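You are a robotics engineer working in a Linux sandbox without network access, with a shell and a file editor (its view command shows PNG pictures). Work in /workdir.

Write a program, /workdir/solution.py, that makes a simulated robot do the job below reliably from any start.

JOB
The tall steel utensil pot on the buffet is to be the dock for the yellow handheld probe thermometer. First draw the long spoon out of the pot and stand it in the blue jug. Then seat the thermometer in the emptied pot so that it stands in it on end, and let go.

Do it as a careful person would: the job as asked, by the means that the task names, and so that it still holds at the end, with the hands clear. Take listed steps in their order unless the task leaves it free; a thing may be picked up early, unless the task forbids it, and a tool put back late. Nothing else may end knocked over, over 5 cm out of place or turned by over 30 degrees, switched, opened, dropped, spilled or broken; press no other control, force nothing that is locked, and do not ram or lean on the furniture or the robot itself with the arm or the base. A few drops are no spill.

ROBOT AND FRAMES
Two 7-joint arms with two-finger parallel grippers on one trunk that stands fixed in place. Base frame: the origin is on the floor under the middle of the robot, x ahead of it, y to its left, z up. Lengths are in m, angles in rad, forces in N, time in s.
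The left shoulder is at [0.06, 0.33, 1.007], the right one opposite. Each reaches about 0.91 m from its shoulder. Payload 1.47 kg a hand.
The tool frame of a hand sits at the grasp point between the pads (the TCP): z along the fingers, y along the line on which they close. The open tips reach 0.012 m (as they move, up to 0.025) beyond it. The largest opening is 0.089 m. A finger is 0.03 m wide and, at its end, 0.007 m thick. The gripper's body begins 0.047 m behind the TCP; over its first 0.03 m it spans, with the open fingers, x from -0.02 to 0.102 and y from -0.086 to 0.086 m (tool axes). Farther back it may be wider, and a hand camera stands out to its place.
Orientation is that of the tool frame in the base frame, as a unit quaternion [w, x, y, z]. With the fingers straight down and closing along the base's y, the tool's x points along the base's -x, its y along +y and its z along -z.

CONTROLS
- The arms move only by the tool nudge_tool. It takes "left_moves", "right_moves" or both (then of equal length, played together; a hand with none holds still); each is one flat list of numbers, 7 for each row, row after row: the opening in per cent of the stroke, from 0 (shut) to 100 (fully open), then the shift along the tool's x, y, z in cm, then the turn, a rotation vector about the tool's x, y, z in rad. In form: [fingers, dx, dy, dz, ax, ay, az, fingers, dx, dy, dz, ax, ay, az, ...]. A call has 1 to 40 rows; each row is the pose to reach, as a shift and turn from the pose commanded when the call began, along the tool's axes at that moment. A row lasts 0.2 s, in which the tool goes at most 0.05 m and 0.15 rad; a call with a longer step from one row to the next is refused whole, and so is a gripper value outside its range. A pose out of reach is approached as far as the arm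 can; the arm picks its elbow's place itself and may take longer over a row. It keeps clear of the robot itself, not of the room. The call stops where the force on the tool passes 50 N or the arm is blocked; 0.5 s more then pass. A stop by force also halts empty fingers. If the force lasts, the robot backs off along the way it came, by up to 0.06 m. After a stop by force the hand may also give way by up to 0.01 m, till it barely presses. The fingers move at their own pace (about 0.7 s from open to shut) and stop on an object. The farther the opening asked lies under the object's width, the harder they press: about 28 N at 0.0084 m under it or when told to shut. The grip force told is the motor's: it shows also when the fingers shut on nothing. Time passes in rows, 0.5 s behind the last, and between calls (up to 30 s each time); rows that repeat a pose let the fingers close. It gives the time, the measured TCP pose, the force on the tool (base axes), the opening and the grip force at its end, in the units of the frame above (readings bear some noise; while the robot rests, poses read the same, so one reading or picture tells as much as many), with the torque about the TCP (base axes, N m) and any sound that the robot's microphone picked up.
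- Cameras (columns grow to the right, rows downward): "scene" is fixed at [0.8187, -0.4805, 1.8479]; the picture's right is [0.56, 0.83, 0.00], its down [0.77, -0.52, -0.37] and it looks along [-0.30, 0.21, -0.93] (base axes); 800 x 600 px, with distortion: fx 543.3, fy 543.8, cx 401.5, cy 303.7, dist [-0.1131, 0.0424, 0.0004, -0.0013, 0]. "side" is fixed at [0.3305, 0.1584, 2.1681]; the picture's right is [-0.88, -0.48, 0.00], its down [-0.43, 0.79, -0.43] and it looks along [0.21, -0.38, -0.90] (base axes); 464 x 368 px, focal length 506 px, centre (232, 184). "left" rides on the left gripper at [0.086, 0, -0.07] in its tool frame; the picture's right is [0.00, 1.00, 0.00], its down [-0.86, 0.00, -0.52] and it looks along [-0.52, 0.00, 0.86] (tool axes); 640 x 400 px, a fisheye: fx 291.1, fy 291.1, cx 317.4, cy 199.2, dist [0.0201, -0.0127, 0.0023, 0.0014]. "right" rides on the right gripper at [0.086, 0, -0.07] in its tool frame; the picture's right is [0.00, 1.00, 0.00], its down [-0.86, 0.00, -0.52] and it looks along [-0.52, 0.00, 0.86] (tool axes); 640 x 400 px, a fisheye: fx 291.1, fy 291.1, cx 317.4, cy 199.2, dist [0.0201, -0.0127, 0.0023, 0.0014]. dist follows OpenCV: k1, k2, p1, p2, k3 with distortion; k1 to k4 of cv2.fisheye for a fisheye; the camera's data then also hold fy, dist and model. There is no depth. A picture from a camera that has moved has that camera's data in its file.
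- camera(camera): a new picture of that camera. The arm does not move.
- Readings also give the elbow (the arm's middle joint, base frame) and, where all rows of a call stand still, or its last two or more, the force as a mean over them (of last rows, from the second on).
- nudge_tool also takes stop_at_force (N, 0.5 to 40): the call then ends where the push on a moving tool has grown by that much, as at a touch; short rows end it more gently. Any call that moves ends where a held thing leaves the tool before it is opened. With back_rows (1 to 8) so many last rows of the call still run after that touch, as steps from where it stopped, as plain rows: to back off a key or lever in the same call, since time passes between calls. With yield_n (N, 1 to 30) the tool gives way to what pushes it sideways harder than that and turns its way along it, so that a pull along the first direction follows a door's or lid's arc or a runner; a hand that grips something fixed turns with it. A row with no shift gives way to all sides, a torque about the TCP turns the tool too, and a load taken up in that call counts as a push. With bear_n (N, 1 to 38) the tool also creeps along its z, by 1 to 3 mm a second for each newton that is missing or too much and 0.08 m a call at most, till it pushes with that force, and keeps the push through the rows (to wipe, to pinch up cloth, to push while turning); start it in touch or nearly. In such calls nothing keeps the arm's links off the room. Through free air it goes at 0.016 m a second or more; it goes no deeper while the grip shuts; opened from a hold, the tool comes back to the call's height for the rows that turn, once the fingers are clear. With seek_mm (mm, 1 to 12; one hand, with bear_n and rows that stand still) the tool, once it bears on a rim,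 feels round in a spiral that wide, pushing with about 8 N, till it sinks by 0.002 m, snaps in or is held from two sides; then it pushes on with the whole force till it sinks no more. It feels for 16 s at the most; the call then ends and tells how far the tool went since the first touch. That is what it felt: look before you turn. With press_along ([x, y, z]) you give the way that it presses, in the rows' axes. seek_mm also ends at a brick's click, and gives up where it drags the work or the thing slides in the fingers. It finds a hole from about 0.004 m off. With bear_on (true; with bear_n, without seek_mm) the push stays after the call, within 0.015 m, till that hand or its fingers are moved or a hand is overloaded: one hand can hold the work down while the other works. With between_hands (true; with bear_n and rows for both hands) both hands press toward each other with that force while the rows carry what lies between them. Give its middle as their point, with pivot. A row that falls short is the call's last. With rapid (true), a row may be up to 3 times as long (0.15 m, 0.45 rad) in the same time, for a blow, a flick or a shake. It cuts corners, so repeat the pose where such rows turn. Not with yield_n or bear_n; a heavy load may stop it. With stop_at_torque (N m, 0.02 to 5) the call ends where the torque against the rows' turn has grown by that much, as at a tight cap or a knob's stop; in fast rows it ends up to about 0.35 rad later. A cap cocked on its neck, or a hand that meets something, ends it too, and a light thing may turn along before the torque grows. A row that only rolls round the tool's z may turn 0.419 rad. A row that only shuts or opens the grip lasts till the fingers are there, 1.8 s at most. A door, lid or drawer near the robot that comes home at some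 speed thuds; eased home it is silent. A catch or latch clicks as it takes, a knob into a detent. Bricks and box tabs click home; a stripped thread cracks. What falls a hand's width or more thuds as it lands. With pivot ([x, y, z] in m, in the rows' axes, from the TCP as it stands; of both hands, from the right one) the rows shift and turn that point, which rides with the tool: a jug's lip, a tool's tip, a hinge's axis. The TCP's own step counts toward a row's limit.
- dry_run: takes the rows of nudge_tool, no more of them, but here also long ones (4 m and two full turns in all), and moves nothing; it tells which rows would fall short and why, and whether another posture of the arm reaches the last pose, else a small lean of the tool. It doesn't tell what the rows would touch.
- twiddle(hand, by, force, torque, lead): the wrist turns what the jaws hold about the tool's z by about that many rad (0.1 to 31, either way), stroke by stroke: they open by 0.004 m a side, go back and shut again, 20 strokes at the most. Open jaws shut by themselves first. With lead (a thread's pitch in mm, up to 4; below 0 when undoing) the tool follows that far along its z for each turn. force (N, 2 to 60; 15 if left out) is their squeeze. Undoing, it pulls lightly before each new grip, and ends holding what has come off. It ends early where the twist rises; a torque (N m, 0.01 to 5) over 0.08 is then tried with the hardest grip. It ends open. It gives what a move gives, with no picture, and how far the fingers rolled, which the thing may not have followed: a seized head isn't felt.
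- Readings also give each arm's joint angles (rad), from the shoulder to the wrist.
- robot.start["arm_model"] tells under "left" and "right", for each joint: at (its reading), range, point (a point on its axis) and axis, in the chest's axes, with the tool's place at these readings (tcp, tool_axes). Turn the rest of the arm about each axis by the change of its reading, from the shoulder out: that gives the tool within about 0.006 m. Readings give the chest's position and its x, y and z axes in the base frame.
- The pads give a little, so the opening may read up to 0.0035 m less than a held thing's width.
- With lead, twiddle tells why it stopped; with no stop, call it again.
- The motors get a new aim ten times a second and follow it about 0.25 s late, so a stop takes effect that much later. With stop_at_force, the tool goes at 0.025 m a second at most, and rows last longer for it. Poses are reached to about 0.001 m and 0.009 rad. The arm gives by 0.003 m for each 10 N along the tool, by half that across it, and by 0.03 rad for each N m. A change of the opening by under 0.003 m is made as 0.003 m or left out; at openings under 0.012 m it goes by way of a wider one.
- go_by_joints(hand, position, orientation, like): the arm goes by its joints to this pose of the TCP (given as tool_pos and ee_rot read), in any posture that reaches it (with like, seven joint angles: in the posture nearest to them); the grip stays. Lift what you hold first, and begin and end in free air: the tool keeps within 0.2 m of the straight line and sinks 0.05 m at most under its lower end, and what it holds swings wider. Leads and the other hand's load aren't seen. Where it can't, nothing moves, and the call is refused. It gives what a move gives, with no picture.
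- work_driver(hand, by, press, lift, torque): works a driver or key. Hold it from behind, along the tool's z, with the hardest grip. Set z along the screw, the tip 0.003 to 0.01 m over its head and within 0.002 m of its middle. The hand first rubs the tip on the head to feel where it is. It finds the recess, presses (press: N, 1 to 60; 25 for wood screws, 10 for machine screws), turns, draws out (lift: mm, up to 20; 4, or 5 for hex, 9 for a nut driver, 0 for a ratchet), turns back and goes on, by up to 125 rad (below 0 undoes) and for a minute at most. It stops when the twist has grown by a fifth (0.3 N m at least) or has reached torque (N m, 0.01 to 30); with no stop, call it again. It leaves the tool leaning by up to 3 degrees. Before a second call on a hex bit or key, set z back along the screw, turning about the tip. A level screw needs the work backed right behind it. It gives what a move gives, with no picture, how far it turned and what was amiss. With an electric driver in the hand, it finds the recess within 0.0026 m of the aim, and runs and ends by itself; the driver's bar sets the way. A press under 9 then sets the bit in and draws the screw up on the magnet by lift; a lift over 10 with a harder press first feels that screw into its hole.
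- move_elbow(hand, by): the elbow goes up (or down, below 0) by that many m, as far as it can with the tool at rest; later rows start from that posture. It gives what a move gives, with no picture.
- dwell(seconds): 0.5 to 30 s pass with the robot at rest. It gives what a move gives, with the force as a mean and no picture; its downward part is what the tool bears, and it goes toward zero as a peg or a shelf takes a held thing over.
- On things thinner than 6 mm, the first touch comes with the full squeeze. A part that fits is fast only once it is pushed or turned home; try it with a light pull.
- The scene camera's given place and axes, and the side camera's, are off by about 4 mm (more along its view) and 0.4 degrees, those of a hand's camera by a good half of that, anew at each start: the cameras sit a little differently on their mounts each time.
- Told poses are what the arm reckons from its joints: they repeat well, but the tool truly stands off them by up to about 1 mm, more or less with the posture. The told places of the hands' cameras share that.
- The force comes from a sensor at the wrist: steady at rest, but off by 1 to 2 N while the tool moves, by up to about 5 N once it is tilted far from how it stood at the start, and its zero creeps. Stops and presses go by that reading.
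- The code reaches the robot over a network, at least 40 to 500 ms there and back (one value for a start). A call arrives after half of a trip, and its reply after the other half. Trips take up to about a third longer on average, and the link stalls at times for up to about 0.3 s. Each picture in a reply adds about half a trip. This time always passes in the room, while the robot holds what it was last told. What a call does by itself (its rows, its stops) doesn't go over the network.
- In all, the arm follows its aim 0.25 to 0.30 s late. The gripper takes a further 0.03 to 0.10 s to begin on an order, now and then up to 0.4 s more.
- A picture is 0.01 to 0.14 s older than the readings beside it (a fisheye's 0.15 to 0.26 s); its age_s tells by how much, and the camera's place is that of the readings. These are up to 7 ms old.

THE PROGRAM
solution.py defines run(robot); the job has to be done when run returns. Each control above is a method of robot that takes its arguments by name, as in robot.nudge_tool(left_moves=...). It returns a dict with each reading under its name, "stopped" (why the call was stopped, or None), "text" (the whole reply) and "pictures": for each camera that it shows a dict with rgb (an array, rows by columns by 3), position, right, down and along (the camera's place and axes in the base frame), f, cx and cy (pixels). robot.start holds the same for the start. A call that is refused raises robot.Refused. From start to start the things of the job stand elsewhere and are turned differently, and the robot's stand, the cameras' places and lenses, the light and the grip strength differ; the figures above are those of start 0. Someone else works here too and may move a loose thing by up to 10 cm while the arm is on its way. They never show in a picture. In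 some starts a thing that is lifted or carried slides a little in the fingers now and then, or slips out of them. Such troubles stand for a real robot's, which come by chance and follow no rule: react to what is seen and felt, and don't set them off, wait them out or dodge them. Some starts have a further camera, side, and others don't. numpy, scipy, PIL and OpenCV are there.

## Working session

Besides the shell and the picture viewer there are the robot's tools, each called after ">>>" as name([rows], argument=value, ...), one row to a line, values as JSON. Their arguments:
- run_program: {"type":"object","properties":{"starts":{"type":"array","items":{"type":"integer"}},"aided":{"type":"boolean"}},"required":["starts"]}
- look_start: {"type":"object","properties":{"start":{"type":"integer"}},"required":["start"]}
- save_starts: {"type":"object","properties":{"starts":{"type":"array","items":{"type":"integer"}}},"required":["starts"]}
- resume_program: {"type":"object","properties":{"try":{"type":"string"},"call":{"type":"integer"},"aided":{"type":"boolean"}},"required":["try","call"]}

Start 0 reads:
time_s: 0.0
left_tool_pos: [0.319, -0.0319, 1.1403]
left_ee_rot: [0.0, -0.001, 1.0, 0.0]
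left_ft_force: [0.0, 0.0, 0.0]
left_ft_torque: [0.0, 0.0, 0.0]
left_finger_gap: 0.0888
left_grasp_force: 0.1
left_joint angles: [0.888, -0.084, 0.058, 1.635, 0.003, 1.59, -2.196]
left_elbow: [0.075, 0.306, 1.3029]
right_tool_pos: [0.2799, -0.2742, 1.2206]
right_ee_rot: [0.0, 0.0, 1.0, 0.0]
right_ft_force: [0.0, 0.0, 0.0]
right_ft_torque: [0.0, 0.0, 0.0]
right_finger_gap: 0.0888
right_grasp_force: 0.1
right_joint angles: [1.22, -0.801, -0.396, 1.836, -0.318, 2.046, -2.353]
right_elbow: [0.018, -0.5029, 1.246]
chest position: [0.0001, 0.0, 1.0069]
chest axes: [[1.0, 0.0, 0.0], [0.0, 1.0, 0.0], [0.0, 0.0, 1.0]]
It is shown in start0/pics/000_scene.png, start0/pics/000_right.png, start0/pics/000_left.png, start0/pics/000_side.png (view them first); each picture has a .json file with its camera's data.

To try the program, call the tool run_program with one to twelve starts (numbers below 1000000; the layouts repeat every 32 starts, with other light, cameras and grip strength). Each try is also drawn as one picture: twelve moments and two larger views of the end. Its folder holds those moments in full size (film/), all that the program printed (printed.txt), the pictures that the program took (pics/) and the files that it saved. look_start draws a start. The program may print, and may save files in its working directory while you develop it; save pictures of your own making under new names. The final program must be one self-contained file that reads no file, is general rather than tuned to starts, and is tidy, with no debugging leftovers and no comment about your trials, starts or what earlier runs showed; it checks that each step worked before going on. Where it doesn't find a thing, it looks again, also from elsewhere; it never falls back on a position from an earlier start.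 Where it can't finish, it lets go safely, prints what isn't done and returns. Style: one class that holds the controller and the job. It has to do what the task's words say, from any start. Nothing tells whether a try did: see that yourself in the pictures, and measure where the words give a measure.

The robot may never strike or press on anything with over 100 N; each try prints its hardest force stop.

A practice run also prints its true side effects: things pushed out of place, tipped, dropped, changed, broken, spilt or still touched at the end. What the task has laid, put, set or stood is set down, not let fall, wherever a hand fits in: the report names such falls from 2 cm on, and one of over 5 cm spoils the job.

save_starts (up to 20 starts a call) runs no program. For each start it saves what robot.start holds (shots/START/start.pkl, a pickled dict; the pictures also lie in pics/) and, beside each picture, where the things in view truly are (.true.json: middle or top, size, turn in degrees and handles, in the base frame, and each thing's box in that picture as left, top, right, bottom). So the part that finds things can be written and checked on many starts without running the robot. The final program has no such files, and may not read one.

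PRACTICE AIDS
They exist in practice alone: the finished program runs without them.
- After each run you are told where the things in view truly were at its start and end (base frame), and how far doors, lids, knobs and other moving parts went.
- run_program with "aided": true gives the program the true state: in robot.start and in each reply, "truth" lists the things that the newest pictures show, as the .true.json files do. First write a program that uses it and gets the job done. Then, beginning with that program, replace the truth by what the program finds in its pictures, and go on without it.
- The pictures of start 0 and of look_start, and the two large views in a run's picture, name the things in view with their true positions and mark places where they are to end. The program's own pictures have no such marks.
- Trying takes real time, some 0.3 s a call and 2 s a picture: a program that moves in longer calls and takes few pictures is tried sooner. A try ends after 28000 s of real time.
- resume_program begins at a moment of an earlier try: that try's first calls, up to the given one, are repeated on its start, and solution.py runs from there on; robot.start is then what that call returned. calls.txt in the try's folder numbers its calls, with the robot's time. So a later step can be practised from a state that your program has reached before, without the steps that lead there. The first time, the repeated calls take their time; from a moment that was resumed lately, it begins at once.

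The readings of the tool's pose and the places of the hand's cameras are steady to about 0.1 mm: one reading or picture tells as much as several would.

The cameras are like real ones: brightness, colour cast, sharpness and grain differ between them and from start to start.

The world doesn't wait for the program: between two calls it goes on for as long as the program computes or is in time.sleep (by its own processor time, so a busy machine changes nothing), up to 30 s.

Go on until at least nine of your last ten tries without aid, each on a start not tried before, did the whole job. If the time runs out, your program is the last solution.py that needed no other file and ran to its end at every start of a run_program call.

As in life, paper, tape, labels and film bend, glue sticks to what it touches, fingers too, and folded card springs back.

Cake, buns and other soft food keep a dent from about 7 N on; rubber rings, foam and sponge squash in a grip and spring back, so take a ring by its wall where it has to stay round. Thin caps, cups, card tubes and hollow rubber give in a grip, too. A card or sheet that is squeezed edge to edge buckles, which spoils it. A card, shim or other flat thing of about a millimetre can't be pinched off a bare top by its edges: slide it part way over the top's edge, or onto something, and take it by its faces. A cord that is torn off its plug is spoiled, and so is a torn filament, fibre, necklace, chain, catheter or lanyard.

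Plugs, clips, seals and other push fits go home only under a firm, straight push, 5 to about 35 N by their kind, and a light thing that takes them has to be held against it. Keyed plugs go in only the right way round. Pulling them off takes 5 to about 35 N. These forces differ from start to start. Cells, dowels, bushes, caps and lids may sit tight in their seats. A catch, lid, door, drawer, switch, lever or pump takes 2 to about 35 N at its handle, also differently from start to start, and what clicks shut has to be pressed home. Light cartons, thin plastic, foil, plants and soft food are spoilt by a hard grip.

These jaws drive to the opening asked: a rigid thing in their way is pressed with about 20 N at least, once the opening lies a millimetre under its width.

```bash
cd /workdir; ls -laR . | head -50; cat start0/pics/*.json; nproc; python3 -c "import cv2,scipy,numpy,sys;print(cv2.__version__,scipy.__version__,numpy.__version__,sys.version)"; pip list 2>/dev/null
```

```text
.:
total 16
drwxr-xr-x  4 agent agent 4096 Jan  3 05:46 .
drwxr-xr-x 22 root  root  4096 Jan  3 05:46 ..
drwxr-xr-x  2 agent agent 4096 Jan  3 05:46 pics
drwxr-xr-x  3 agent agent 4096 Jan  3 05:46 start0

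./pics:
total 8
drwxr-xr-x 2 agent agent 4096 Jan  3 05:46 .
drwxr-xr-x 4 agent agent 4096 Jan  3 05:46 ..

./start0:
total 12
drwxr-xr-x 3 agent agent 4096 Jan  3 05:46 .
drwxr-xr-x 4 agent agent 4096 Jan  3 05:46 ..
drwxr-xr-x 2 agent agent 4096 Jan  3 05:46 pics

./start0/pics:
total 1788
drwxr-xr-x 2 agent agent   4096 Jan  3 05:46 .
drwxr-xr-x 3 agent agent   4096 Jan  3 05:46 ..
-rw-r--r-- 1 agent agent    273 Jan  1  1970 000_left.json
-rw-r--r-- 1 agent agent 357785 Jan  1  1970 000_left.png
-rw-r--r-- 1 agent agent    274 Jan  1  1970 000_right.json
-rw-r--r-- 1 agent agent 348036 Jan  1  1970 000_right.png
-rw-r--r-- 1 agent agent    276 Jan  1  1970 000_scene.json
-rw-r--r-- 1 agent agent 791230 Jan  1  1970 000_scene.png
-rw-r--r-- 1 agent agent    199 Jan  1  1970 000_side.json
-rw-r--r-- 1 agent agent 301076 Jan  1  1970 000_side.png
{"position": [0.2354, -0.0326, 1.2111], "right": [-0.0014, 1.0, -0.0005], "down": [0.8561, 0.0015, 0.5169], "along": [0.5169, 0.0003, -0.8561], "f": 291.1, "cx": 317.4, "cy": 199.2, "fy": 291.1, "dist": [0.0201, -0.0127, 0.0023, 0.0014], "model": "fisheye", "age_s": 0.233}{"position": [0.1937, -0.2726, 1.2904], "right": [-0.0004, 1.0, -0.0017], "down": [0.8562, 0.0012, 0.5166], "along": [0.5166, -0.0012, -0.8562], "f": 291.1, "cx": 317.4, "cy": 199.2, "fy": 291.1, "dist": [0.0201, -0.0127, 0.0023, 0.0014], "model": "fisheye", "age_s": 0.219}{"position": [0.8187, -0.4805, 1.8479], "right": [0.5638, 0.8259, 0.0], "down": [0.768, -0.5243, -0.3678], "along": [-0.3038, 0.2074, -0.9299], "f": 543.3, "cx": 401.5, "cy": 303.7, "fy": 543.8, "dist": [-0.1131, 0.0424, 0.0004, -0.0013, 0], "model": "radial", "age_s": 0.079}{"position": [0.3305, 0.1584, 2.1681], "right": [-0.8797, -0.4755, 0.0], "down": [-0.4284, 0.7925, -0.4341], "along":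 [0.2064, -0.3819, -0.9009], "f": 505.5, "cx": 232.0, "cy": 184.0, "age_s": 0.069}2
4.12.0 1.16.1 2.3.5 3.13.15 (main, Aug  5 2026, 12:25:43) [GCC 15.3.0]
```

View /workdir/start0/pics/000_scene.png

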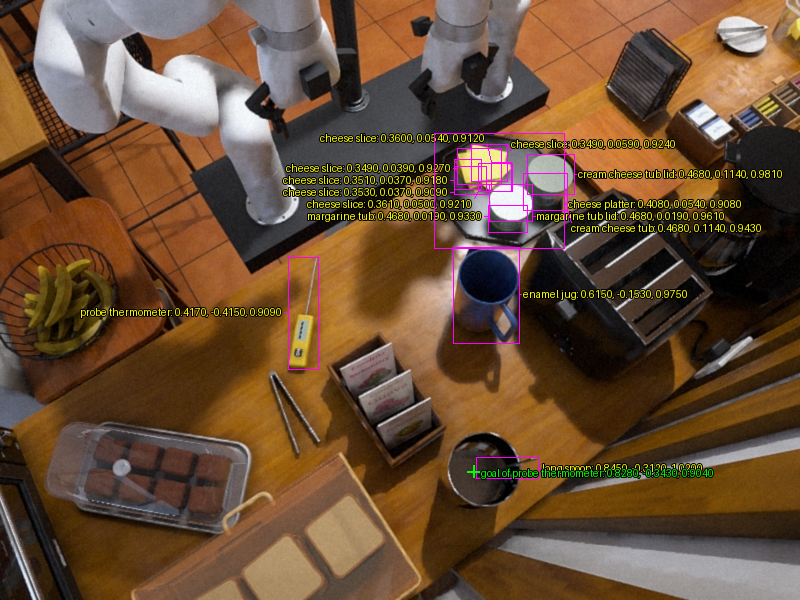

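View /workdir/start0/pics/000_right.png

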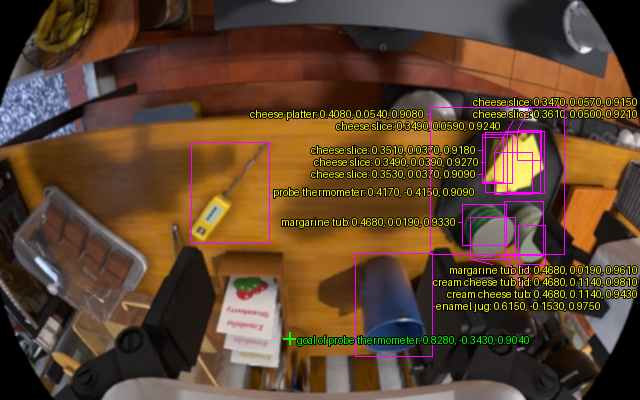

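View /workdir/start0/pics/000_left.png

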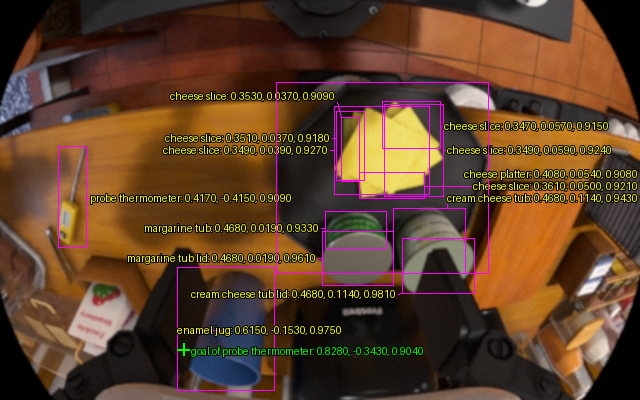

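View /workdir/start0/pics/000_side.png

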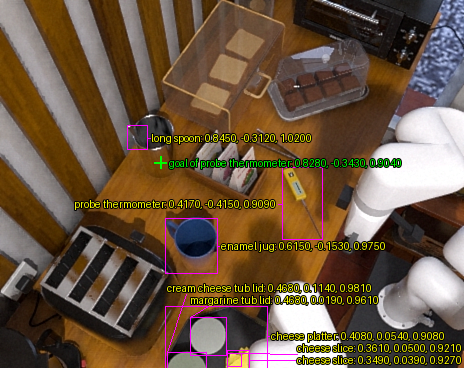

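>>> save_starts(starts=[0,1,2,3,4,5,6,7,8,9,10,11,12,13,14,15,16,17,18,19])

```text
shots/0: start.pkl, pics/000_scene.true.json, pics/000_right.true.json, pics/000_left.true.json, pics/000_side.true.json
shots/1: start.pkl, pics/000_scene.true.json, pics/000_right.true.json, pics/000_left.true.json, pics/000_side.true.json
shots/2: start.pkl, pics/000_scene.true.json, pics/000_right.true.json, pics/000_left.true.json, pics/000_side.true.json
shots/3: start.pkl, pics/000_scene.true.json, pics/000_right.true.json, pics/000_left.true.json, pics/000_side.true.json
shots/4: start.pkl, pics/000_scene.true.json, pics/000_right.true.json, pics/000_left.true.json, pics/000_side.true.json
shots/5: start.pkl, pics/000_scene.true.json, pics/000_right.true.json, pics/000_left.true.json, pics/000_side.true.json
shots/6: start.pkl, pics/000_scene.true.json, pics/000_right.true.json, pics/000_left.true.json, pics/000_side.true.json
shots/7: start.pkl, pics/000_scene.true.json, pics/000_right.true.json, pics/000_left.true.json, pics/000_side.true.json
shots/8: start.pkl, pics/000_scene.true.json, pics/000_right.true.json, pics/000_left.true.json, pics/000_side.true.json
start 9: the simulator could not run this start; take another
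shots/10: start.pkl, pics/000_scene.true.json, pics/000_right.true.json, pics/000_left.true.json, pics/000_side.true.json
shots/11: start.pkl, pics/000_scene.true.json, pics/000_right.true.json, pics/000_left.true.json
shots/12: start.pkl, pics/000_scene.true.json, pics/000_right.true.json, pics/000_left.true.json, pics/000_side.true.json
shots/13: start.pkl, pics/000_scene.true.json, pics/000_right.true.json, pics/000_left.true.json
shots/14: start.pkl, pics/000_scene.true.json, pics/000_right.true.json, pics/000_left.true.json, pics/000_side.true.json
shots/15: start.pkl, pics/000_scene.true.json, pics/000_right.true.json, pics/000_left.true.json, pics/000_side.true.json
shots/16: start.pkl, pics/000_scene.true.json, pics/000_right.true.json, pics/000_left.true.json, pics/000_side.true.json
shots/17: start.pkl, pics/000_scene.true.json, pics/000_right.true.json, pics/000_left.true.json, pics/000_side.true.json
shots/18: start.pkl, pics/000_scene.true.json, pics/000_right.true.json, pics/000_left.true.json, pics/000_side.true.json
shots/19: start.pkl, pics/000_scene.true.json, pics/000_right.true.json, pics/000_left.true.json, pics/000_side.true.json
```

```bash
cd /workdir; ls shots/0 shots/0/pics; cat shots/0/pics/000_scene.true.json; echo; python3 -c "
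import pickle
d=pickle.load(open('shots/0/start.pkl','rb'))
for k,v in d.items():
    if k=='pictures':
        for c,p in v.items(): print(c,{a:(b if a!='rgb' else b.shape) for a,b in p.items()})
    else: print(k,':',v)
"
```

```text
shots/0:
pics
start.pkl

shots/0/pics:
000_left.json
000_left.png
000_left.true.json
000_right.json
000_right.png
000_right.true.json
000_scene.json
000_scene.png
000_scene.true.json
000_side.json
000_side.png
000_side.true.json
{"time_s": 0.0, "things": [{"name": "long spoon", "centre": [0.845, -0.312, 1.02], "size": [0.024, 0.006, 0.235], "yaw": 61.0, "tilt": 9, "foot_top_z": [0.902, 1.138], "box": [476, 457, 538, 478]}, {"name": "probe thermometer", "centre": [0.417, -0.415, 0.909], "size": [0.22, 0.032, 0.018], "yaw": 140.0, "tilt": 0, "foot_top_z": [0.9, 0.918], "box": [288, 257, 318, 369]}, {"name": "utensil pot", "top": [0.828, -0.343, 0.904], "size": [0.074, 0.074], "yaw": 41.0}, {"name": "cheese slice", "centre": [0.349, 0.039, 0.927], "size": [0.075, 0.075, 0.003], "yaw": 66.0, "tilt": 0, "foot_top_z": [0.926, 0.929], "box": [457, 148, 501, 184]}, {"name": "cheese slice", "centre": [0.351, 0.037, 0.918], "size": [0.075, 0.075, 0.003], "yaw": -12.0, "tilt": 0, "foot_top_z": [0.917, 0.92], "box": [454, 159, 481, 189]}, {"name": "cheese slice", "centre": [0.349, 0.059, 0.924], "size": [0.075, 0.075, 0.003], "yaw": 40.0, "tilt": 0, "foot_top_z": [0.923, 0.926], "box": [471, 144, 507, 181]}, {"name": "cheese slice", "centre": [0.361, 0.05, 0.921], "size": [0.075, 0.075, 0.003], "yaw": 14.0, "tilt": 0, "foot_top_z": [0.92, 0.923], "box": [478, 163, 512, 191]}, {"name": "margarine tub lid", "centre": [0.468, 0.019, 0.961], "size": [0.084, 0.084, 0.004], "yaw": -66.0, "tilt": 0, "foot_top_z": [0.959, 0.963], "box": [489, 184, 532, 221]},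 {"name": "cheese slice", "centre": [0.353, 0.037, 0.909], "size": [0.075, 0.075, 0.003], "yaw": -90.0, "tilt": 0, "foot_top_z": [0.908, 0.911], "box": [454, 166, 486, 194]}, {"name": "cheese slice", "centre": [0.347, 0.057, 0.915], "size": [0.075, 0.075, 0.003], "yaw": -38.0, "tilt": 0, "foot_top_z": [0.914, 0.917]}, {"name": "cheese slice", "centre": [0.36, 0.054, 0.912], "size": [0.075, 0.075, 0.003], "yaw": -64.0, "tilt": 0, "foot_top_z": [0.911, 0.914], "box": [491, 162, 511, 191]}, {"name": "cream cheese tub lid", "centre": [0.468, 0.114, 0.981], "size": [0.09, 0.09, 0.004], "yaw": -75.0, "tilt": 0, "foot_top_z": [0.979, 0.983], "box": [527, 154, 574, 194]}, {"name": "margarine tub", "centre": [0.468, 0.019, 0.933], "size": [0.08, 0.078, 0.051], "yaw": -66.0, "tilt": 0, "foot_top_z": [0.908, 0.959], "box": [488, 205, 527, 232]}, {"name": "cheese platter", "centre": [0.408, 0.054, 0.908], "size": [0.26, 0.26, 0.016], "yaw": -90.0, "tilt": 0, "foot_top_z": [0.9, 0.916], "box": [434, 133, 564, 248]}, {"name": "cream cheese tub", "centre": [0.468, 0.114, 0.943], "size": [0.086, 0.083, 0.071], "yaw": -75.0, "tilt": 0, "foot_top_z": [0.908, 0.979], "box": [523, 173, 567, 210]}, {"name": "enamel jug", "centre": [0.615, -0.153, 0.975], "size": [0.145, 0.1, 0.15], "yaw": 174.0, "tilt": 0, "foot_top_z": [0.9, 1.05], "box": [453, 247, 519, 343]}]}
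stopped : None
text : time_s: 0.0
left_tool_pos: [0.319, -0.0319, 1.1403]
left_ee_rot: [0.0, -0.001, 1.0, 0.0]
left_ft_force: [0.0, 0.0, 0.0]
left_ft_torque: [0.0, 0.0, 0.0]
left_finger_gap: 0.0888
left_grasp_force: 0.1
left_joint angles: [0.888, -0.084, 0.058, 1.635, 0.003, 1.59, -2.196]
left_elbow: [0.075, 0.306, 1.3029]
right_tool_pos: [0.2799, -0.2742, 1.2206]
right_ee_rot: [0.0, 0.0, 1.0, 0.0]
right_ft_force: [0.0, 0.0, 0.0]
right_ft_torque: [0.0, 0.0, 0.0]
right_finger_gap: 0.0888
right_grasp_force: 0.1
right_joint angles: [1.22, -0.801, -0.396, 1.836, -0.318, 2.046, -2.353]
right_elbow: [0.018, -0.5029, 1.246]
chest position: [0.0001, 0.0, 1.0069]
chest axes: [[1.0, 0.0, 0.0], [0.0, 1.0, 0.0], [0.0, 0.0, 1.0]]
time_s : 0.0
left_tool_pos : [0.319, -0.0319, 1.1403]
left_ee_rot : [0.0, -0.001, 1.0, 0.0]
left_ft_force : [0.0, 0.0, 0.0]
left_ft_torque : [0.0, 0.0, 0.0]
left_finger_gap : 0.0888
left_grasp_force : 0.1
left_joint angles : [0.888, -0.084, 0.058, 1.635, 0.003, 1.59, -2.196]
left_elbow : [0.075, 0.306, 1.3029]
right_tool_pos : [0.2799, -0.2742, 1.2206]
right_ee_rot : [0.0, 0.0, 1.0, 0.0]
right_ft_force : [0.0, 0.0, 0.0]
right_ft_torque : [0.0, 0.0, 0.0]
right_finger_gap : 0.0888
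right_grasp_force : 0.1
right_joint angles : [1.22, -0.801, -0.396, 1.836, -0.318, 2.046, -2.353]
right_elbow : [0.018, -0.5029, 1.246]
chest position : [0.0001, 0.0, 1.0069]
chest axes : [[1.0, 0.0, 0.0], [0.0, 1.0, 0.0], [0.0, 0.0, 1.0]]
scene {'position': array([ 0.8187, -0.4805,  1.8479]), 'right': array([0.5638, 0.8259, 0.    ]), 'down': array([ 0.768 , -0.5243, -0.3678]), 'along': array([-0.3038,  0.2074, -0.9299]), 'f': 543.3, 'cx': 401.5, 'cy': 303.7, 'fy': 543.8, 'dist': array([-0.1131,  0.0424,  0.0004, -0.0013,  0.    ]), 'model': 'radial', 'age_s': 0.079, 'rgb': (600, 800, 3)}
right {'position': array([ 0.1937, -0.2726,  1.2904]), 'right': array([-4.0e-04,  1.0e+00, -1.7e-03]), 'down': array([0.8562, 0.0012, 0.5166]), 'along': array([ 0.5166, -0.0012, -0.8562]), 'f': 291.1, 'cx': 317.4, 'cy': 199.2, 'fy': 291.1, 'dist': array([ 0.0201, -0.0127,  0.0023,  0.0014]), 'model': 'fisheye', 'age_s': 0.219, 'rgb': (400, 640, 3)}
left {'position': array([ 0.2354, -0.0326,  1.2111]), 'right': array([-1.4e-03,  1.0e+00, -5.0e-04]), 'down': array([0.8561, 0.0015, 0.5169]), 'along': array([ 5.169e-01,  3.000e-04, -8.561e-01]), 'f': 291.1, 'cx': 317.4, 'cy': 199.2, 'fy': 291.1, 'dist': array([ 0.0201, -0.0127,  0.0023,  0.0014]), 'model': 'fisheye', 'age_s': 0.233, 'rgb': (400, 640, 3)}
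side {'position': array([0.3305, 0.1584, 2.1681]), 'right': array([-0.8797, -0.4755,  0.    ]), 'down': array([-0.4284,  0.7925, -0.4341]), 'along': array([ 0.2064, -0.3819, -0.9009]), 'f': 505.5, 'cx': 232.0, 'cy': 184.0, 'age_s': 0.069, 'rgb': (368, 464, 3)}
arm_model : {'left': {'at': [0.8889, -0.0829, 0.05707, 1.63468, 0.00419, 1.59017, -2.19475], 'range': [[-3.05433, 3.05433], [-2.02458, 2.05949], [-3.05433, 3.05433], [-0.05236, 3.15905], [-3.05433, 3.05433], [-1.65806, 3.10669], [-3.05433, 3.05433]], 'point': [[0.06, 0.33, 0.0], [0.06, 0.33, 0.0], [0.0447, 0.3488, 0.292], [0.0753, 0.3064, 0.2963], [0.2745, 0.0297, 0.3803], [0.2745, 0.0297, 0.3803], [0.319, -0.0319, 0.2832]], 'axis': [[0.0, 0.0, -1.0], [0.7763, 0.6303, 0.0], [0.0522, -0.0643, -0.9966], [0.8109, 0.5852, 0.0047], [-0.585, 0.8108, -0.0188], [0.8109, 0.5851, 0.0005], [-0.0001, -0.0007, 1.0]], 'slides': [False, False, False, False, False, False, False], 'tcp': [0.319, -0.0318, 0.1334], 'tool_axes': [[-1.0, -0.001, -0.0001], [-0.001, 1.0, 0.0007], [0.0001, 0.0007, -1.0]]}, 'right': {'at': [1.22033, -0.80163, -0.39602, 1.83626, -0.31713, 2.04622, -2.35323], 'range': [[-3.05433, 3.05433], [-2.02458, 2.05949], [-3.05433, 3.05433], [-0.05236, 3.15905], [-3.05433, 3.05433], [-1.65806, 3.10669], [-3.05433, 3.05433]], 'point': [[0.06, -0.33, 0.0], [0.06, -0.33, 0.0], [-0.0123, -0.5277, 0.2038], [0.0183, -0.503, 0.2386], [0.2264, -0.3279, 0.4607], [0.2264, -0.3279, 0.4607], [0.28, -0.274, 0.3637]], 'axis': [[0.0, 0.0, 1.0], [-0.9392, 0.3433, 0.0], [-0.2467, -0.6748, 0.6955], [-0.7744, 0.5687, 0.2772], [0.6269, 0.6308, 0.4573], [-0.7092, 0.705, -0.0001], [-0.0002, -0.0004, -1.0]], 'slides': [False, False, False, False, False, False, False], 'tcp': [0.2799, -0.2741, 0.2139], 'tool_axes': [[-1.0, -0.0001, 0.0002], [-0.0001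, 1.0, -0.0004], [-0.0002, -0.0004, -1.0]]}}
```

View /workdir/shots/0/pics/000_scene.png

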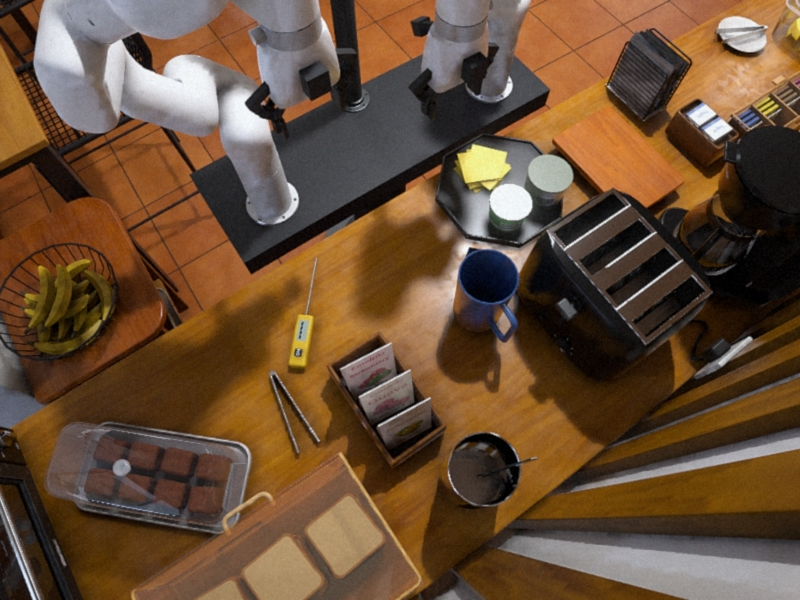

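```bash
cd /workdir; mkdir -p dev; cat > dev/summ.py <<'E'
import json,glob,os,pickle,sys
import numpy as np
for s in sorted(int(os.path.basename(d)) for d in glob.glob('shots/*')):
    T={}
    for f in glob.glob(f'shots/{s}/pics/*.true.json'):
        for t in json.load(open(f))['things']: T[t['name']]=t
    if not os.path.exists(f'shots/{s}/start.pkl'): continue
    d=pickle.load(open(f'shots/{s}/start.pkl','rb'))
    print('==',s,'chest',d['chest position'],'L',d['left_tool_pos'],'R',d['right_tool_pos'],'cam',d['pictures']['scene']['position'],d['pictures']['scene']['f'],d['pictures']['scene']['rgb'].shape, list(d['pictures']))
    for n in ['long spoon','probe thermometer','utensil pot','enamel jug']:
        t=T.get(n)
        print('   ',n,{k:v for k,v in t.items() if k not in('name','box')} if t else None)
    print('    others',[n for n in T if n not in ['long spoon','probe thermometer','utensil pot','enamel jug']])
E
python3 dev/summ.py
python3 - <<'E'
import cv2,numpy as np
def m(ss,name):
    ims=[cv2.imread(f'/workdir/shots/{s}/pics/000_scene.png') for s in ss]
    ims=[cv2.resize(i,(800,600)) for i in ims]
    for i,s in zip(ims,ss): cv2.putText(i,str(s),(10,30),0,1,(0,255,0),2)
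    cv2.imwrite(name,np.vstack([np.hstack(ims[:2]),np.hstack(ims[2:4])]))
m([1,2,3,4],'/workdir/dev/m1.png');m([5,6,7,8],'/workdir/dev/m2.png');m([10,11,12,13],'/workdir/dev/m3.png');m([14,15,16,17],'/workdir/dev/m4.png')
E
```

```text
== 0 chest [0.0001, 0.0, 1.0069] L [0.319, -0.0319, 1.1403] R [0.2799, -0.2742, 1.2206] cam [ 0.8187 -0.4805  1.8479] 543.3 (600, 800, 3) ['scene', 'right', 'left', 'side']
    long spoon {'centre': [0.845, -0.312, 1.02], 'size': [0.024, 0.006, 0.235], 'yaw': 61.0, 'tilt': 9, 'foot_top_z': [0.902, 1.138]}
    probe thermometer {'centre': [0.417, -0.415, 0.909], 'size': [0.22, 0.032, 0.018], 'yaw': 140.0, 'tilt': 0, 'foot_top_z': [0.9, 0.918]}
    utensil pot {'top': [0.828, -0.343, 0.904], 'size': [0.074, 0.074], 'yaw': 41.0}
    enamel jug {'centre': [0.615, -0.153, 0.975], 'size': [0.145, 0.1, 0.15], 'yaw': 174.0, 'tilt': 0, 'foot_top_z': [0.9, 1.05]}
    others ['cheese slice', 'margarine tub lid', 'cream cheese tub lid', 'margarine tub', 'cheese platter', 'cream cheese tub']
== 1 chest [0.0001, 0.0001, 1.0071] L [0.3203, 0.0074, 1.1993] R [0.3832, -0.4391, 1.1392] cam [ 0.674  -0.2833  1.9342] 508.8 (600, 800, 3) ['scene', 'right', 'left', 'side']
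    long spoon {'centre': [0.806, -0.244, 1.02], 'size': [0.024, 0.006, 0.235], 'yaw': 115.0, 'tilt': 9, 'foot_top_z': [0.902, 1.138]}
    probe thermometer {'centre': [0.335, -0.378, 0.909], 'size': [0.22, 0.032, 0.018], 'yaw': 97.0, 'tilt': 0, 'foot_top_z': [0.9, 0.918]}
    utensil pot {'top': [0.821, -0.276, 0.904], 'size': [0.074, 0.074], 'yaw': 95.0}
    enamel jug {'centre': [0.483, -0.029, 0.975], 'size': [0.145, 0.1, 0.15], 'yaw': 20.0, 'tilt': 0, 'foot_top_z': [0.9, 1.05]}
    others ['spare jug', 'thermometer button', 'cake cover', 'bread tongs', 'bread tongs arm', 'banana bread piece', 'margarine tub lid', 'cheese slice']
== 2 chest [-0.0, -0.0002, 1.0069] L [0.3867, 0.0621, 1.1463] R [0.3012, -0.2512, 1.1677] cam [ 0.37   -0.2444  1.8738] 602.3 (600, 800, 3) ['scene', 'right', 'left', 'side']
    long spoon {'centre': [0.661, -0.108, 1.02], 'size': [0.024, 0.006, 0.235], 'yaw': 139.0, 'tilt': 9, 'foot_top_z': [0.902, 1.138]}
    probe thermometer {'centre': [0.361, -0.422, 0.909], 'size': [0.22, 0.032, 0.018], 'yaw': -113.0, 'tilt': 0, 'foot_top_z': [0.9, 0.918]}
    utensil pot None
    enamel jug {'centre': [0.423, -0.115, 0.975], 'size': [0.145, 0.1, 0.15], 'yaw': -9.0, 'tilt': 0, 'foot_top_z': [0.9, 1.05]}
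    others ['spare jug', 'margarine tub lid', 'cream cheese tub lid', 'cheese slice', 'margarine tub', 'cheese platter', 'cream cheese tub']
== 3 chest [0.0001, -0.0001, 1.0067] L [0.3199, 0.0151, 1.2378] R [0.313, -0.2351, 1.2268] cam [ 0.6017 -0.1623  2.2184] 720.2 (600, 800, 3) ['scene', 'right', 'left', 'side']
    long spoon {'centre': [0.62, -0.175, 1.02], 'size': [0.024, 0.006, 0.235], 'yaw': -134.0, 'tilt': 9, 'foot_top_z': [0.902, 1.138]}
    probe thermometer {'centre': [0.428, -0.326, 0.909], 'size': [0.22, 0.032, 0.018], 'yaw': -40.0, 'tilt': 0, 'foot_top_z': [0.9, 0.918]}
    utensil pot {'top': [0.644, -0.15, 0.904], 'size': [0.074, 0.074], 'yaw': -154.0}
    enamel jug {'centre': [0.372, -0.064, 0.975], 'size': [0.145, 0.1, 0.15], 'yaw': 6.0, 'tilt': 0, 'foot_top_z': [0.9, 1.05]}
    others ['spare jug', 'thermometer button', 'margarine tub lid', 'cheese slice', 'cream cheese tub lid', 'margarine tub']
== 4 chest [-0.0001, 0.0001, 1.007] L [0.3197, 0.0185, 1.2146] R [0.309, -0.2396, 1.1587] cam [ 0.3506 -0.3508  1.943 ] 512.5 (600, 800, 3) ['scene', 'right', 'left', 'side']
    long spoon {'centre': [0.859, -0.121, 1.02], 'size': [0.024, 0.006, 0.235], 'yaw': 16.0, 'tilt': 9, 'foot_top_z': [0.902, 1.138]}
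    probe thermometer {'centre': [0.344, -0.467, 0.909], 'size': [0.22, 0.032, 0.018], 'yaw': -92.0, 'tilt': 0, 'foot_top_z': [0.9, 0.918]}
    utensil pot {'top': [0.825, -0.131, 0.904], 'size': [0.074, 0.074], 'yaw': -4.0}
    enamel jug {'centre': [0.538, -0.109, 0.975], 'size': [0.145, 0.1, 0.15], 'yaw': -178.0, 'tilt': 0, 'foot_top_z': [0.9, 1.05]}
    others ['spare jug', 'thermometer button', 'margarine tub lid', 'cheese slice', 'jam pouch', 'margarine tub']
== 5 chest [0.0, 0.0001, 1.0069] L [0.3203, -0.0058, 1.2102] R [0.327, -0.4339, 1.1921] cam [ 0.415  -0.4109  2.3095] 720.2 (600, 800, 3) ['scene', 'right', 'left', 'side']
    long spoon {'centre': [0.781, -0.31, 1.02], 'size': [0.024, 0.006, 0.235], 'yaw': -143.0, 'tilt': 9, 'foot_top_z': [0.902, 1.138]}
    probe thermometer {'centre': [0.282, -0.49, 0.909], 'size': [0.22, 0.032, 0.018], 'yaw': 91.0, 'tilt': 0, 'foot_top_z': [0.9, 0.918]}
    utensil pot {'top': [0.809, -0.289, 0.904], 'size': [0.074, 0.074], 'yaw': -163.0}
    enamel jug {'centre': [0.53, -0.126, 0.975], 'size': [0.145, 0.1, 0.15], 'yaw': 122.0, 'tilt': 0, 'foot_top_z': [0.9, 1.05]}
    others ['spare jug', 'margarine tub lid', 'thermometer button', 'cheese slice', 'margarine tub', 'bread tongs', 'cream cheese tub lid']
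== 6 chest [-0.0001, 0.0002, 1.0069] L [0.3204, -0.0051, 1.2352] R [0.3836, -0.4361, 1.197] cam [ 0.8165 -0.4472  1.8861] 501.3 (600, 800, 3) ['scene', 'right', 'left', 'side']
    long spoon {'centre': [0.822, -0.315, 1.02], 'size': [0.024, 0.006, 0.235], 'yaw': 117.0, 'tilt': 9, 'foot_top_z': [0.902, 1.138]}
    probe thermometer {'centre': [0.328, -0.552, 0.909], 'size': [0.22, 0.032, 0.018], 'yaw': -84.0, 'tilt': 0, 'foot_top_z': [0.9, 0.918]}
    utensil pot {'top': [0.838, -0.346, 0.904], 'size': [0.074, 0.074], 'yaw': 97.0}
    enamel jug {'centre': [0.425, -0.333, 0.975], 'size': [0.145, 0.1, 0.15], 'yaw': -156.0, 'tilt': 0, 'foot_top_z': [0.9, 1.05]}
    others ['thermometer button', 'margarine tub lid', 'cheese slice', 'jam pouch', 'bread tongs', 'cream cheese tub lid', 'bread tongs arm']
== 7 chest [-0.0, -0.0001, 1.0071] L [0.3912, 0.0209, 1.1659] R [0.3063, -0.2439, 1.1869] cam [0.4172 0.0513 1.8602] 638.0 (600, 800, 3) ['scene', 'right', 'left', 'side']
    long spoon {'centre': [0.76, -0.126, 1.02], 'size': [0.024, 0.006, 0.235], 'yaw': 99.0, 'tilt': 9, 'foot_top_z': [0.902, 1.138]}
    probe thermometer {'centre': [0.45, -0.37, 0.909], 'size': [0.22, 0.032, 0.018], 'yaw': 10.0, 'tilt': 0, 'foot_top_z': [0.9, 0.918]}
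    utensil pot None
    enamel jug None
    others ['spare jug', 'margarine tub lid', 'cheese slice', 'cream cheese tub lid', 'margarine tub', 'cheese platter', 'cream cheese tub', 'thermometer button']
== 8 chest [0.0, -0.0, 1.007] L [0.4603, 0.0486, 1.2348] R [0.3853, -0.4075, 1.2004] cam [0.5729 0.0088 1.8205] 660.7 (600, 800, 3) ['scene', 'right', 'left', 'side']
    long spoon {'centre': [0.658, -0.138, 1.02], 'size': [0.024, 0.006, 0.235], 'yaw': 136.0, 'tilt': 9, 'foot_top_z': [0.902, 1.138]}
    probe thermometer {'centre': [0.351, -0.41, 0.909], 'size': [0.22, 0.032, 0.018], 'yaw': 161.0, 'tilt': 0, 'foot_top_z': [0.9, 0.918]}
    utensil pot {'top': [0.683, -0.162, 0.904], 'size': [0.074, 0.074], 'yaw': 116.0}
    enamel jug {'centre': [0.473, -0.132, 0.975], 'size': [0.145, 0.1, 0.15], 'yaw': 124.0, 'tilt': 0, 'foot_top_z': [0.9, 1.05]}
    others ['spare jug', 'margarine tub lid', 'cream cheese tub lid', 'thermometer button', 'toaster lever', 'jam pouch', 'margarine tub', 'cream cheese tub', 'bread tongs', 'bread tongs arm', 'toaster']
== 10 chest [-0.0001, -0.0001, 1.007] L [0.3325, 0.441, 1.2202] R [0.3829, -0.3173, 1.2036] cam [0.4731 0.1389 2.0036] 720.2 (600, 800, 3) ['scene', 'right', 'left', 'side']
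    long spoon {'centre': [0.668, -0.107, 1.02], 'size': [0.024, 0.006, 0.235], 'yaw': -174.0, 'tilt': 9, 'foot_top_z': [0.902, 1.138]}
    probe thermometer {'centre': [0.387, -0.416, 0.909], 'size': [0.22, 0.032, 0.018], 'yaw': -173.0, 'tilt': 0, 'foot_top_z': [0.9, 0.918]}
    utensil pot {'top': [0.703, -0.103, 0.904], 'size': [0.074, 0.074], 'yaw': 166.0}
    enamel jug {'centre': [0.431, -0.211, 0.975], 'size': [0.145, 0.1, 0.15], 'yaw': 12.0, 'tilt': 0, 'foot_top_z': [0.9, 1.05]}
    others ['spare jug', 'napkin wad', 'napkin holder', 'thermometer button', 'jam pouch', 'sugar sachet']
== 11 chest [0.0001, -0.0, 1.0071] L [0.3901, 0.0384, 1.2029] R [0.3042, -0.2469, 1.2338] cam [ 0.5101 -0.0646  1.8863] 506.2 (600, 800, 3) ['scene', 'right', 'left']
    long spoon {'centre': [0.639, -0.117, 1.02], 'size': [0.024, 0.006, 0.235], 'yaw': -151.0, 'tilt': 9, 'foot_top_z': [0.902, 1.138]}
    probe thermometer {'centre': [0.325, -0.359, 0.909], 'size': [0.22, 0.032, 0.018], 'yaw': 55.0, 'tilt': 0, 'foot_top_z': [0.9, 0.918]}
    utensil pot {'top': [0.67, -0.1, 0.904], 'size': [0.074, 0.074], 'yaw': -171.0}
    enamel jug {'centre': [0.492, -0.071, 0.975], 'size': [0.145, 0.1, 0.15], 'yaw': 4.0, 'tilt': 0, 'foot_top_z': [0.9, 1.05]}
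    others ['spare jug', 'margarine tub lid', 'cream cheese tub lid', 'margarine tub', 'cheese slice', 'cream cheese tub', 'cheese platter']
== 12 chest [0.0, 0.0001, 1.0071] L [0.4578, 0.0689, 1.1564] R [0.2988, -0.253, 1.2394] cam [ 0.6572 -0.3073  1.869 ] 577.7 (600, 800, 3) ['scene', 'right', 'left', 'side']
    long spoon {'centre': [0.811, -0.17, 1.02], 'size': [0.024, 0.006, 0.235], 'yaw': 30.0, 'tilt': 9, 'foot_top_z': [0.902, 1.138]}
    probe thermometer {'centre': [0.444, -0.328, 0.909], 'size': [0.22, 0.032, 0.018], 'yaw': 64.0, 'tilt': 0, 'foot_top_z': [0.9, 0.918]}
    utensil pot {'top': [0.781, -0.188, 0.904], 'size': [0.074, 0.074], 'yaw': 10.0}
    enamel jug None
    others ['spare jug', 'margarine tub lid', 'cream cheese tub lid', 'margarine tub', 'cream cheese tub', 'cheese slice', 'cheese platter']
== 13 chest [-0.0, 0.0001, 1.0072] L [0.3914, -0.0029, 1.1768] R [0.347, -0.4797, 1.1694] cam [ 0.6234 -0.2356  1.9276] 451.6 (600, 800, 3) ['scene', 'right', 'left']
    long spoon {'centre': [0.803, -0.321, 1.02], 'size': [0.024, 0.006, 0.235], 'yaw': 20.0, 'tilt': 9, 'foot_top_z': [0.902, 1.138]}
    probe thermometer {'centre': [0.349, -0.369, 0.909], 'size': [0.22, 0.032, 0.018], 'yaw': -22.0, 'tilt': 0, 'foot_top_z': [0.9, 0.918]}
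    utensil pot {'top': [0.77, -0.333, 0.904], 'size': [0.074, 0.074], 'yaw': 0.0}
    enamel jug {'centre': [0.398, -0.196, 0.975], 'size': [0.145, 0.1, 0.15], 'yaw': -19.0, 'tilt': 0, 'foot_top_z': [0.9, 1.05]}
    others ['spare jug', 'margarine tub lid', 'cream cheese tub lid', 'margarine tub', 'cheese slice', 'cream cheese tub', 'cheese platter']
== 14 chest [0.0001, -0.0001, 1.007] L [0.3396, 0.4203, 1.2105] R [0.3665, -0.475, 1.1972] cam [ 0.4443 -0.1791  2.0381] 689.1 (600, 800, 3) ['scene', 'right', 'left', 'side']
    long spoon {'centre': [0.611, -0.188, 1.02], 'size': [0.024, 0.006, 0.235], 'yaw': -138.0, 'tilt': 9, 'foot_top_z': [0.902, 1.138]}
    probe thermometer {'centre': [0.348, -0.446, 0.909], 'size': [0.22, 0.032, 0.018], 'yaw': -93.0, 'tilt': 0, 'foot_top_z': [0.9, 0.918]}
    utensil pot {'top': [0.637, -0.164, 0.904], 'size': [0.074, 0.074], 'yaw': -158.0}
    enamel jug None
    others ['spare jug', 'napkin wad', 'napkin holder', 'thermometer button', 'sugar sachet', 'serving board', 'bread tongs', 'bread tongs arm']
== 15 chest [0.0, 0.0, 1.0071] L [0.3197, -0.0221, 1.1818] R [0.4044, -0.4346, 1.1479] cam [ 0.7312 -0.1337  1.885 ] 465.6 (600, 800, 3) ['scene', 'right', 'left', 'side']
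    long spoon {'centre': [0.846, -0.231, 1.02], 'size': [0.024, 0.006, 0.235], 'yaw': 21.0, 'tilt': 9, 'foot_top_z': [0.902, 1.138]}
    probe thermometer {'centre': [0.336, -0.359, 0.909], 'size': [0.22, 0.032, 0.018], 'yaw': 102.0, 'tilt': 0, 'foot_top_z': [0.9, 0.918]}
    utensil pot {'top': [0.813, -0.243, 0.904], 'size': [0.074, 0.074], 'yaw': 1.0}
    enamel jug {'centre': [0.478, -0.16, 0.975], 'size': [0.145, 0.1, 0.15], 'yaw': -137.0, 'tilt': 0, 'foot_top_z': [0.9, 1.05]}
    others ['spare jug', 'thermometer button', 'cheese slice', 'margarine tub lid', 'jam pouch', 'bread tongs', 'bread tongs arm']
== 16 chest [-0.0001, -0.0, 1.007] L [0.391, -0.0139, 1.148] R [0.3893, -0.4779, 1.1782] cam [ 0.7659 -0.1498  1.9022] 504.1 (600, 800, 3) ['scene', 'right', 'left', 'side']
    long spoon {'centre': [0.831, -0.294, 1.02], 'size': [0.024, 0.006, 0.235], 'yaw': -71.0, 'tilt': 9, 'foot_top_z': [0.902, 1.138]}
    probe thermometer {'centre': [0.363, -0.405, 0.909], 'size': [0.22, 0.032, 0.018], 'yaw': -12.0, 'tilt': 0, 'foot_top_z': [0.9, 0.918]}
    utensil pot {'top': [0.82, -0.261, 0.904], 'size': [0.074, 0.074], 'yaw': -91.0}
    enamel jug {'centre': [0.45, -0.124, 0.975], 'size': [0.145, 0.1, 0.15], 'yaw': -138.0, 'tilt': 0, 'foot_top_z': [0.9, 1.05]}
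    others ['spare jug', 'margarine tub lid', 'margarine tub', 'cream cheese tub lid', 'cheese slice', 'cheese platter', 'cream cheese tub']
== 17 chest [-0.0001, 0.0001, 1.0072] L [0.318, -0.0397, 1.163] R [0.3107, -0.388, 1.2198] cam [ 0.7404 -0.5911  1.8725] 627.5 (600, 800, 3) ['scene', 'right', 'left', 'side']
    long spoon {'centre': [0.843, -0.294, 1.02], 'size': [0.024, 0.006, 0.235], 'yaw': 84.0, 'tilt': 9, 'foot_top_z': [0.902, 1.138]}
    probe thermometer {'centre': [0.37, -0.53, 0.909], 'size': [0.22, 0.032, 0.018], 'yaw': -90.0, 'tilt': 0, 'foot_top_z': [0.9, 0.918]}
    utensil pot {'top': [0.84, -0.329, 0.904], 'size': [0.074, 0.074], 'yaw': 64.0}
    enamel jug None
    others ['spare jug', 'cheese slice', 'margarine tub lid', 'cream cheese tub lid', 'margarine tub', 'cheese platter', 'thermometer button']
== 18 chest [0.0001, -0.0, 1.0067] L [0.319, -0.0284, 1.1873] R [0.3356, -0.3177, 1.1408] cam [ 0.6564 -0.184   1.8961] 464.4 (600, 800, 3) ['scene', 'right', 'left', 'side']
    long spoon {'centre': [0.78, -0.227, 1.02], 'size': [0.024, 0.006, 0.235], 'yaw': 110.0, 'tilt': 9, 'foot_top_z': [0.902, 1.138]}
    probe thermometer {'centre': [0.366, -0.43, 0.909], 'size': [0.22, 0.032, 0.018], 'yaw': 82.0, 'tilt': 0, 'foot_top_z': [0.9, 0.918]}
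    utensil pot {'top': [0.792, -0.26, 0.904], 'size': [0.074, 0.074], 'yaw': 90.0}
    enamel jug None
    others ['spare jug', 'cheese slice', 'margarine tub lid', 'cream cheese tub lid', 'thermometer button', 'margarine tub', 'cheese platter']
== 19 chest [-0.0, 0.0, 1.007] L [0.3324, 0.4384, 1.2177] R [0.3372, -0.3167, 1.153] cam [0.6382 0.084  1.9813] 561.5 (600, 800, 3) ['scene', 'right', 'left', 'side']
    long spoon {'centre': [0.619, -0.108, 1.02], 'size': [0.024, 0.006, 0.235], 'yaw': -145.0, 'tilt': 9, 'foot_top_z': [0.902, 1.138]}
    probe thermometer {'centre': [0.292, -0.379, 0.909], 'size': [0.22, 0.032, 0.018], 'yaw': 103.0, 'tilt': 0, 'foot_top_z': [0.9, 0.918]}
    utensil pot {'top': [0.648, -0.088, 0.904], 'size': [0.074, 0.074], 'yaw': -165.0}
    enamel jug {'centre': [0.37, -0.135, 0.975], 'size': [0.145, 0.1, 0.15], 'yaw': 137.0, 'tilt': 0, 'foot_top_z': [0.9, 1.05]}
    others ['spare jug', 'napkin wad', 'thermometer button', 'jam pouch', 'napkin holder', 'bread tongs', 'serving board', 'bread tongs arm']
```

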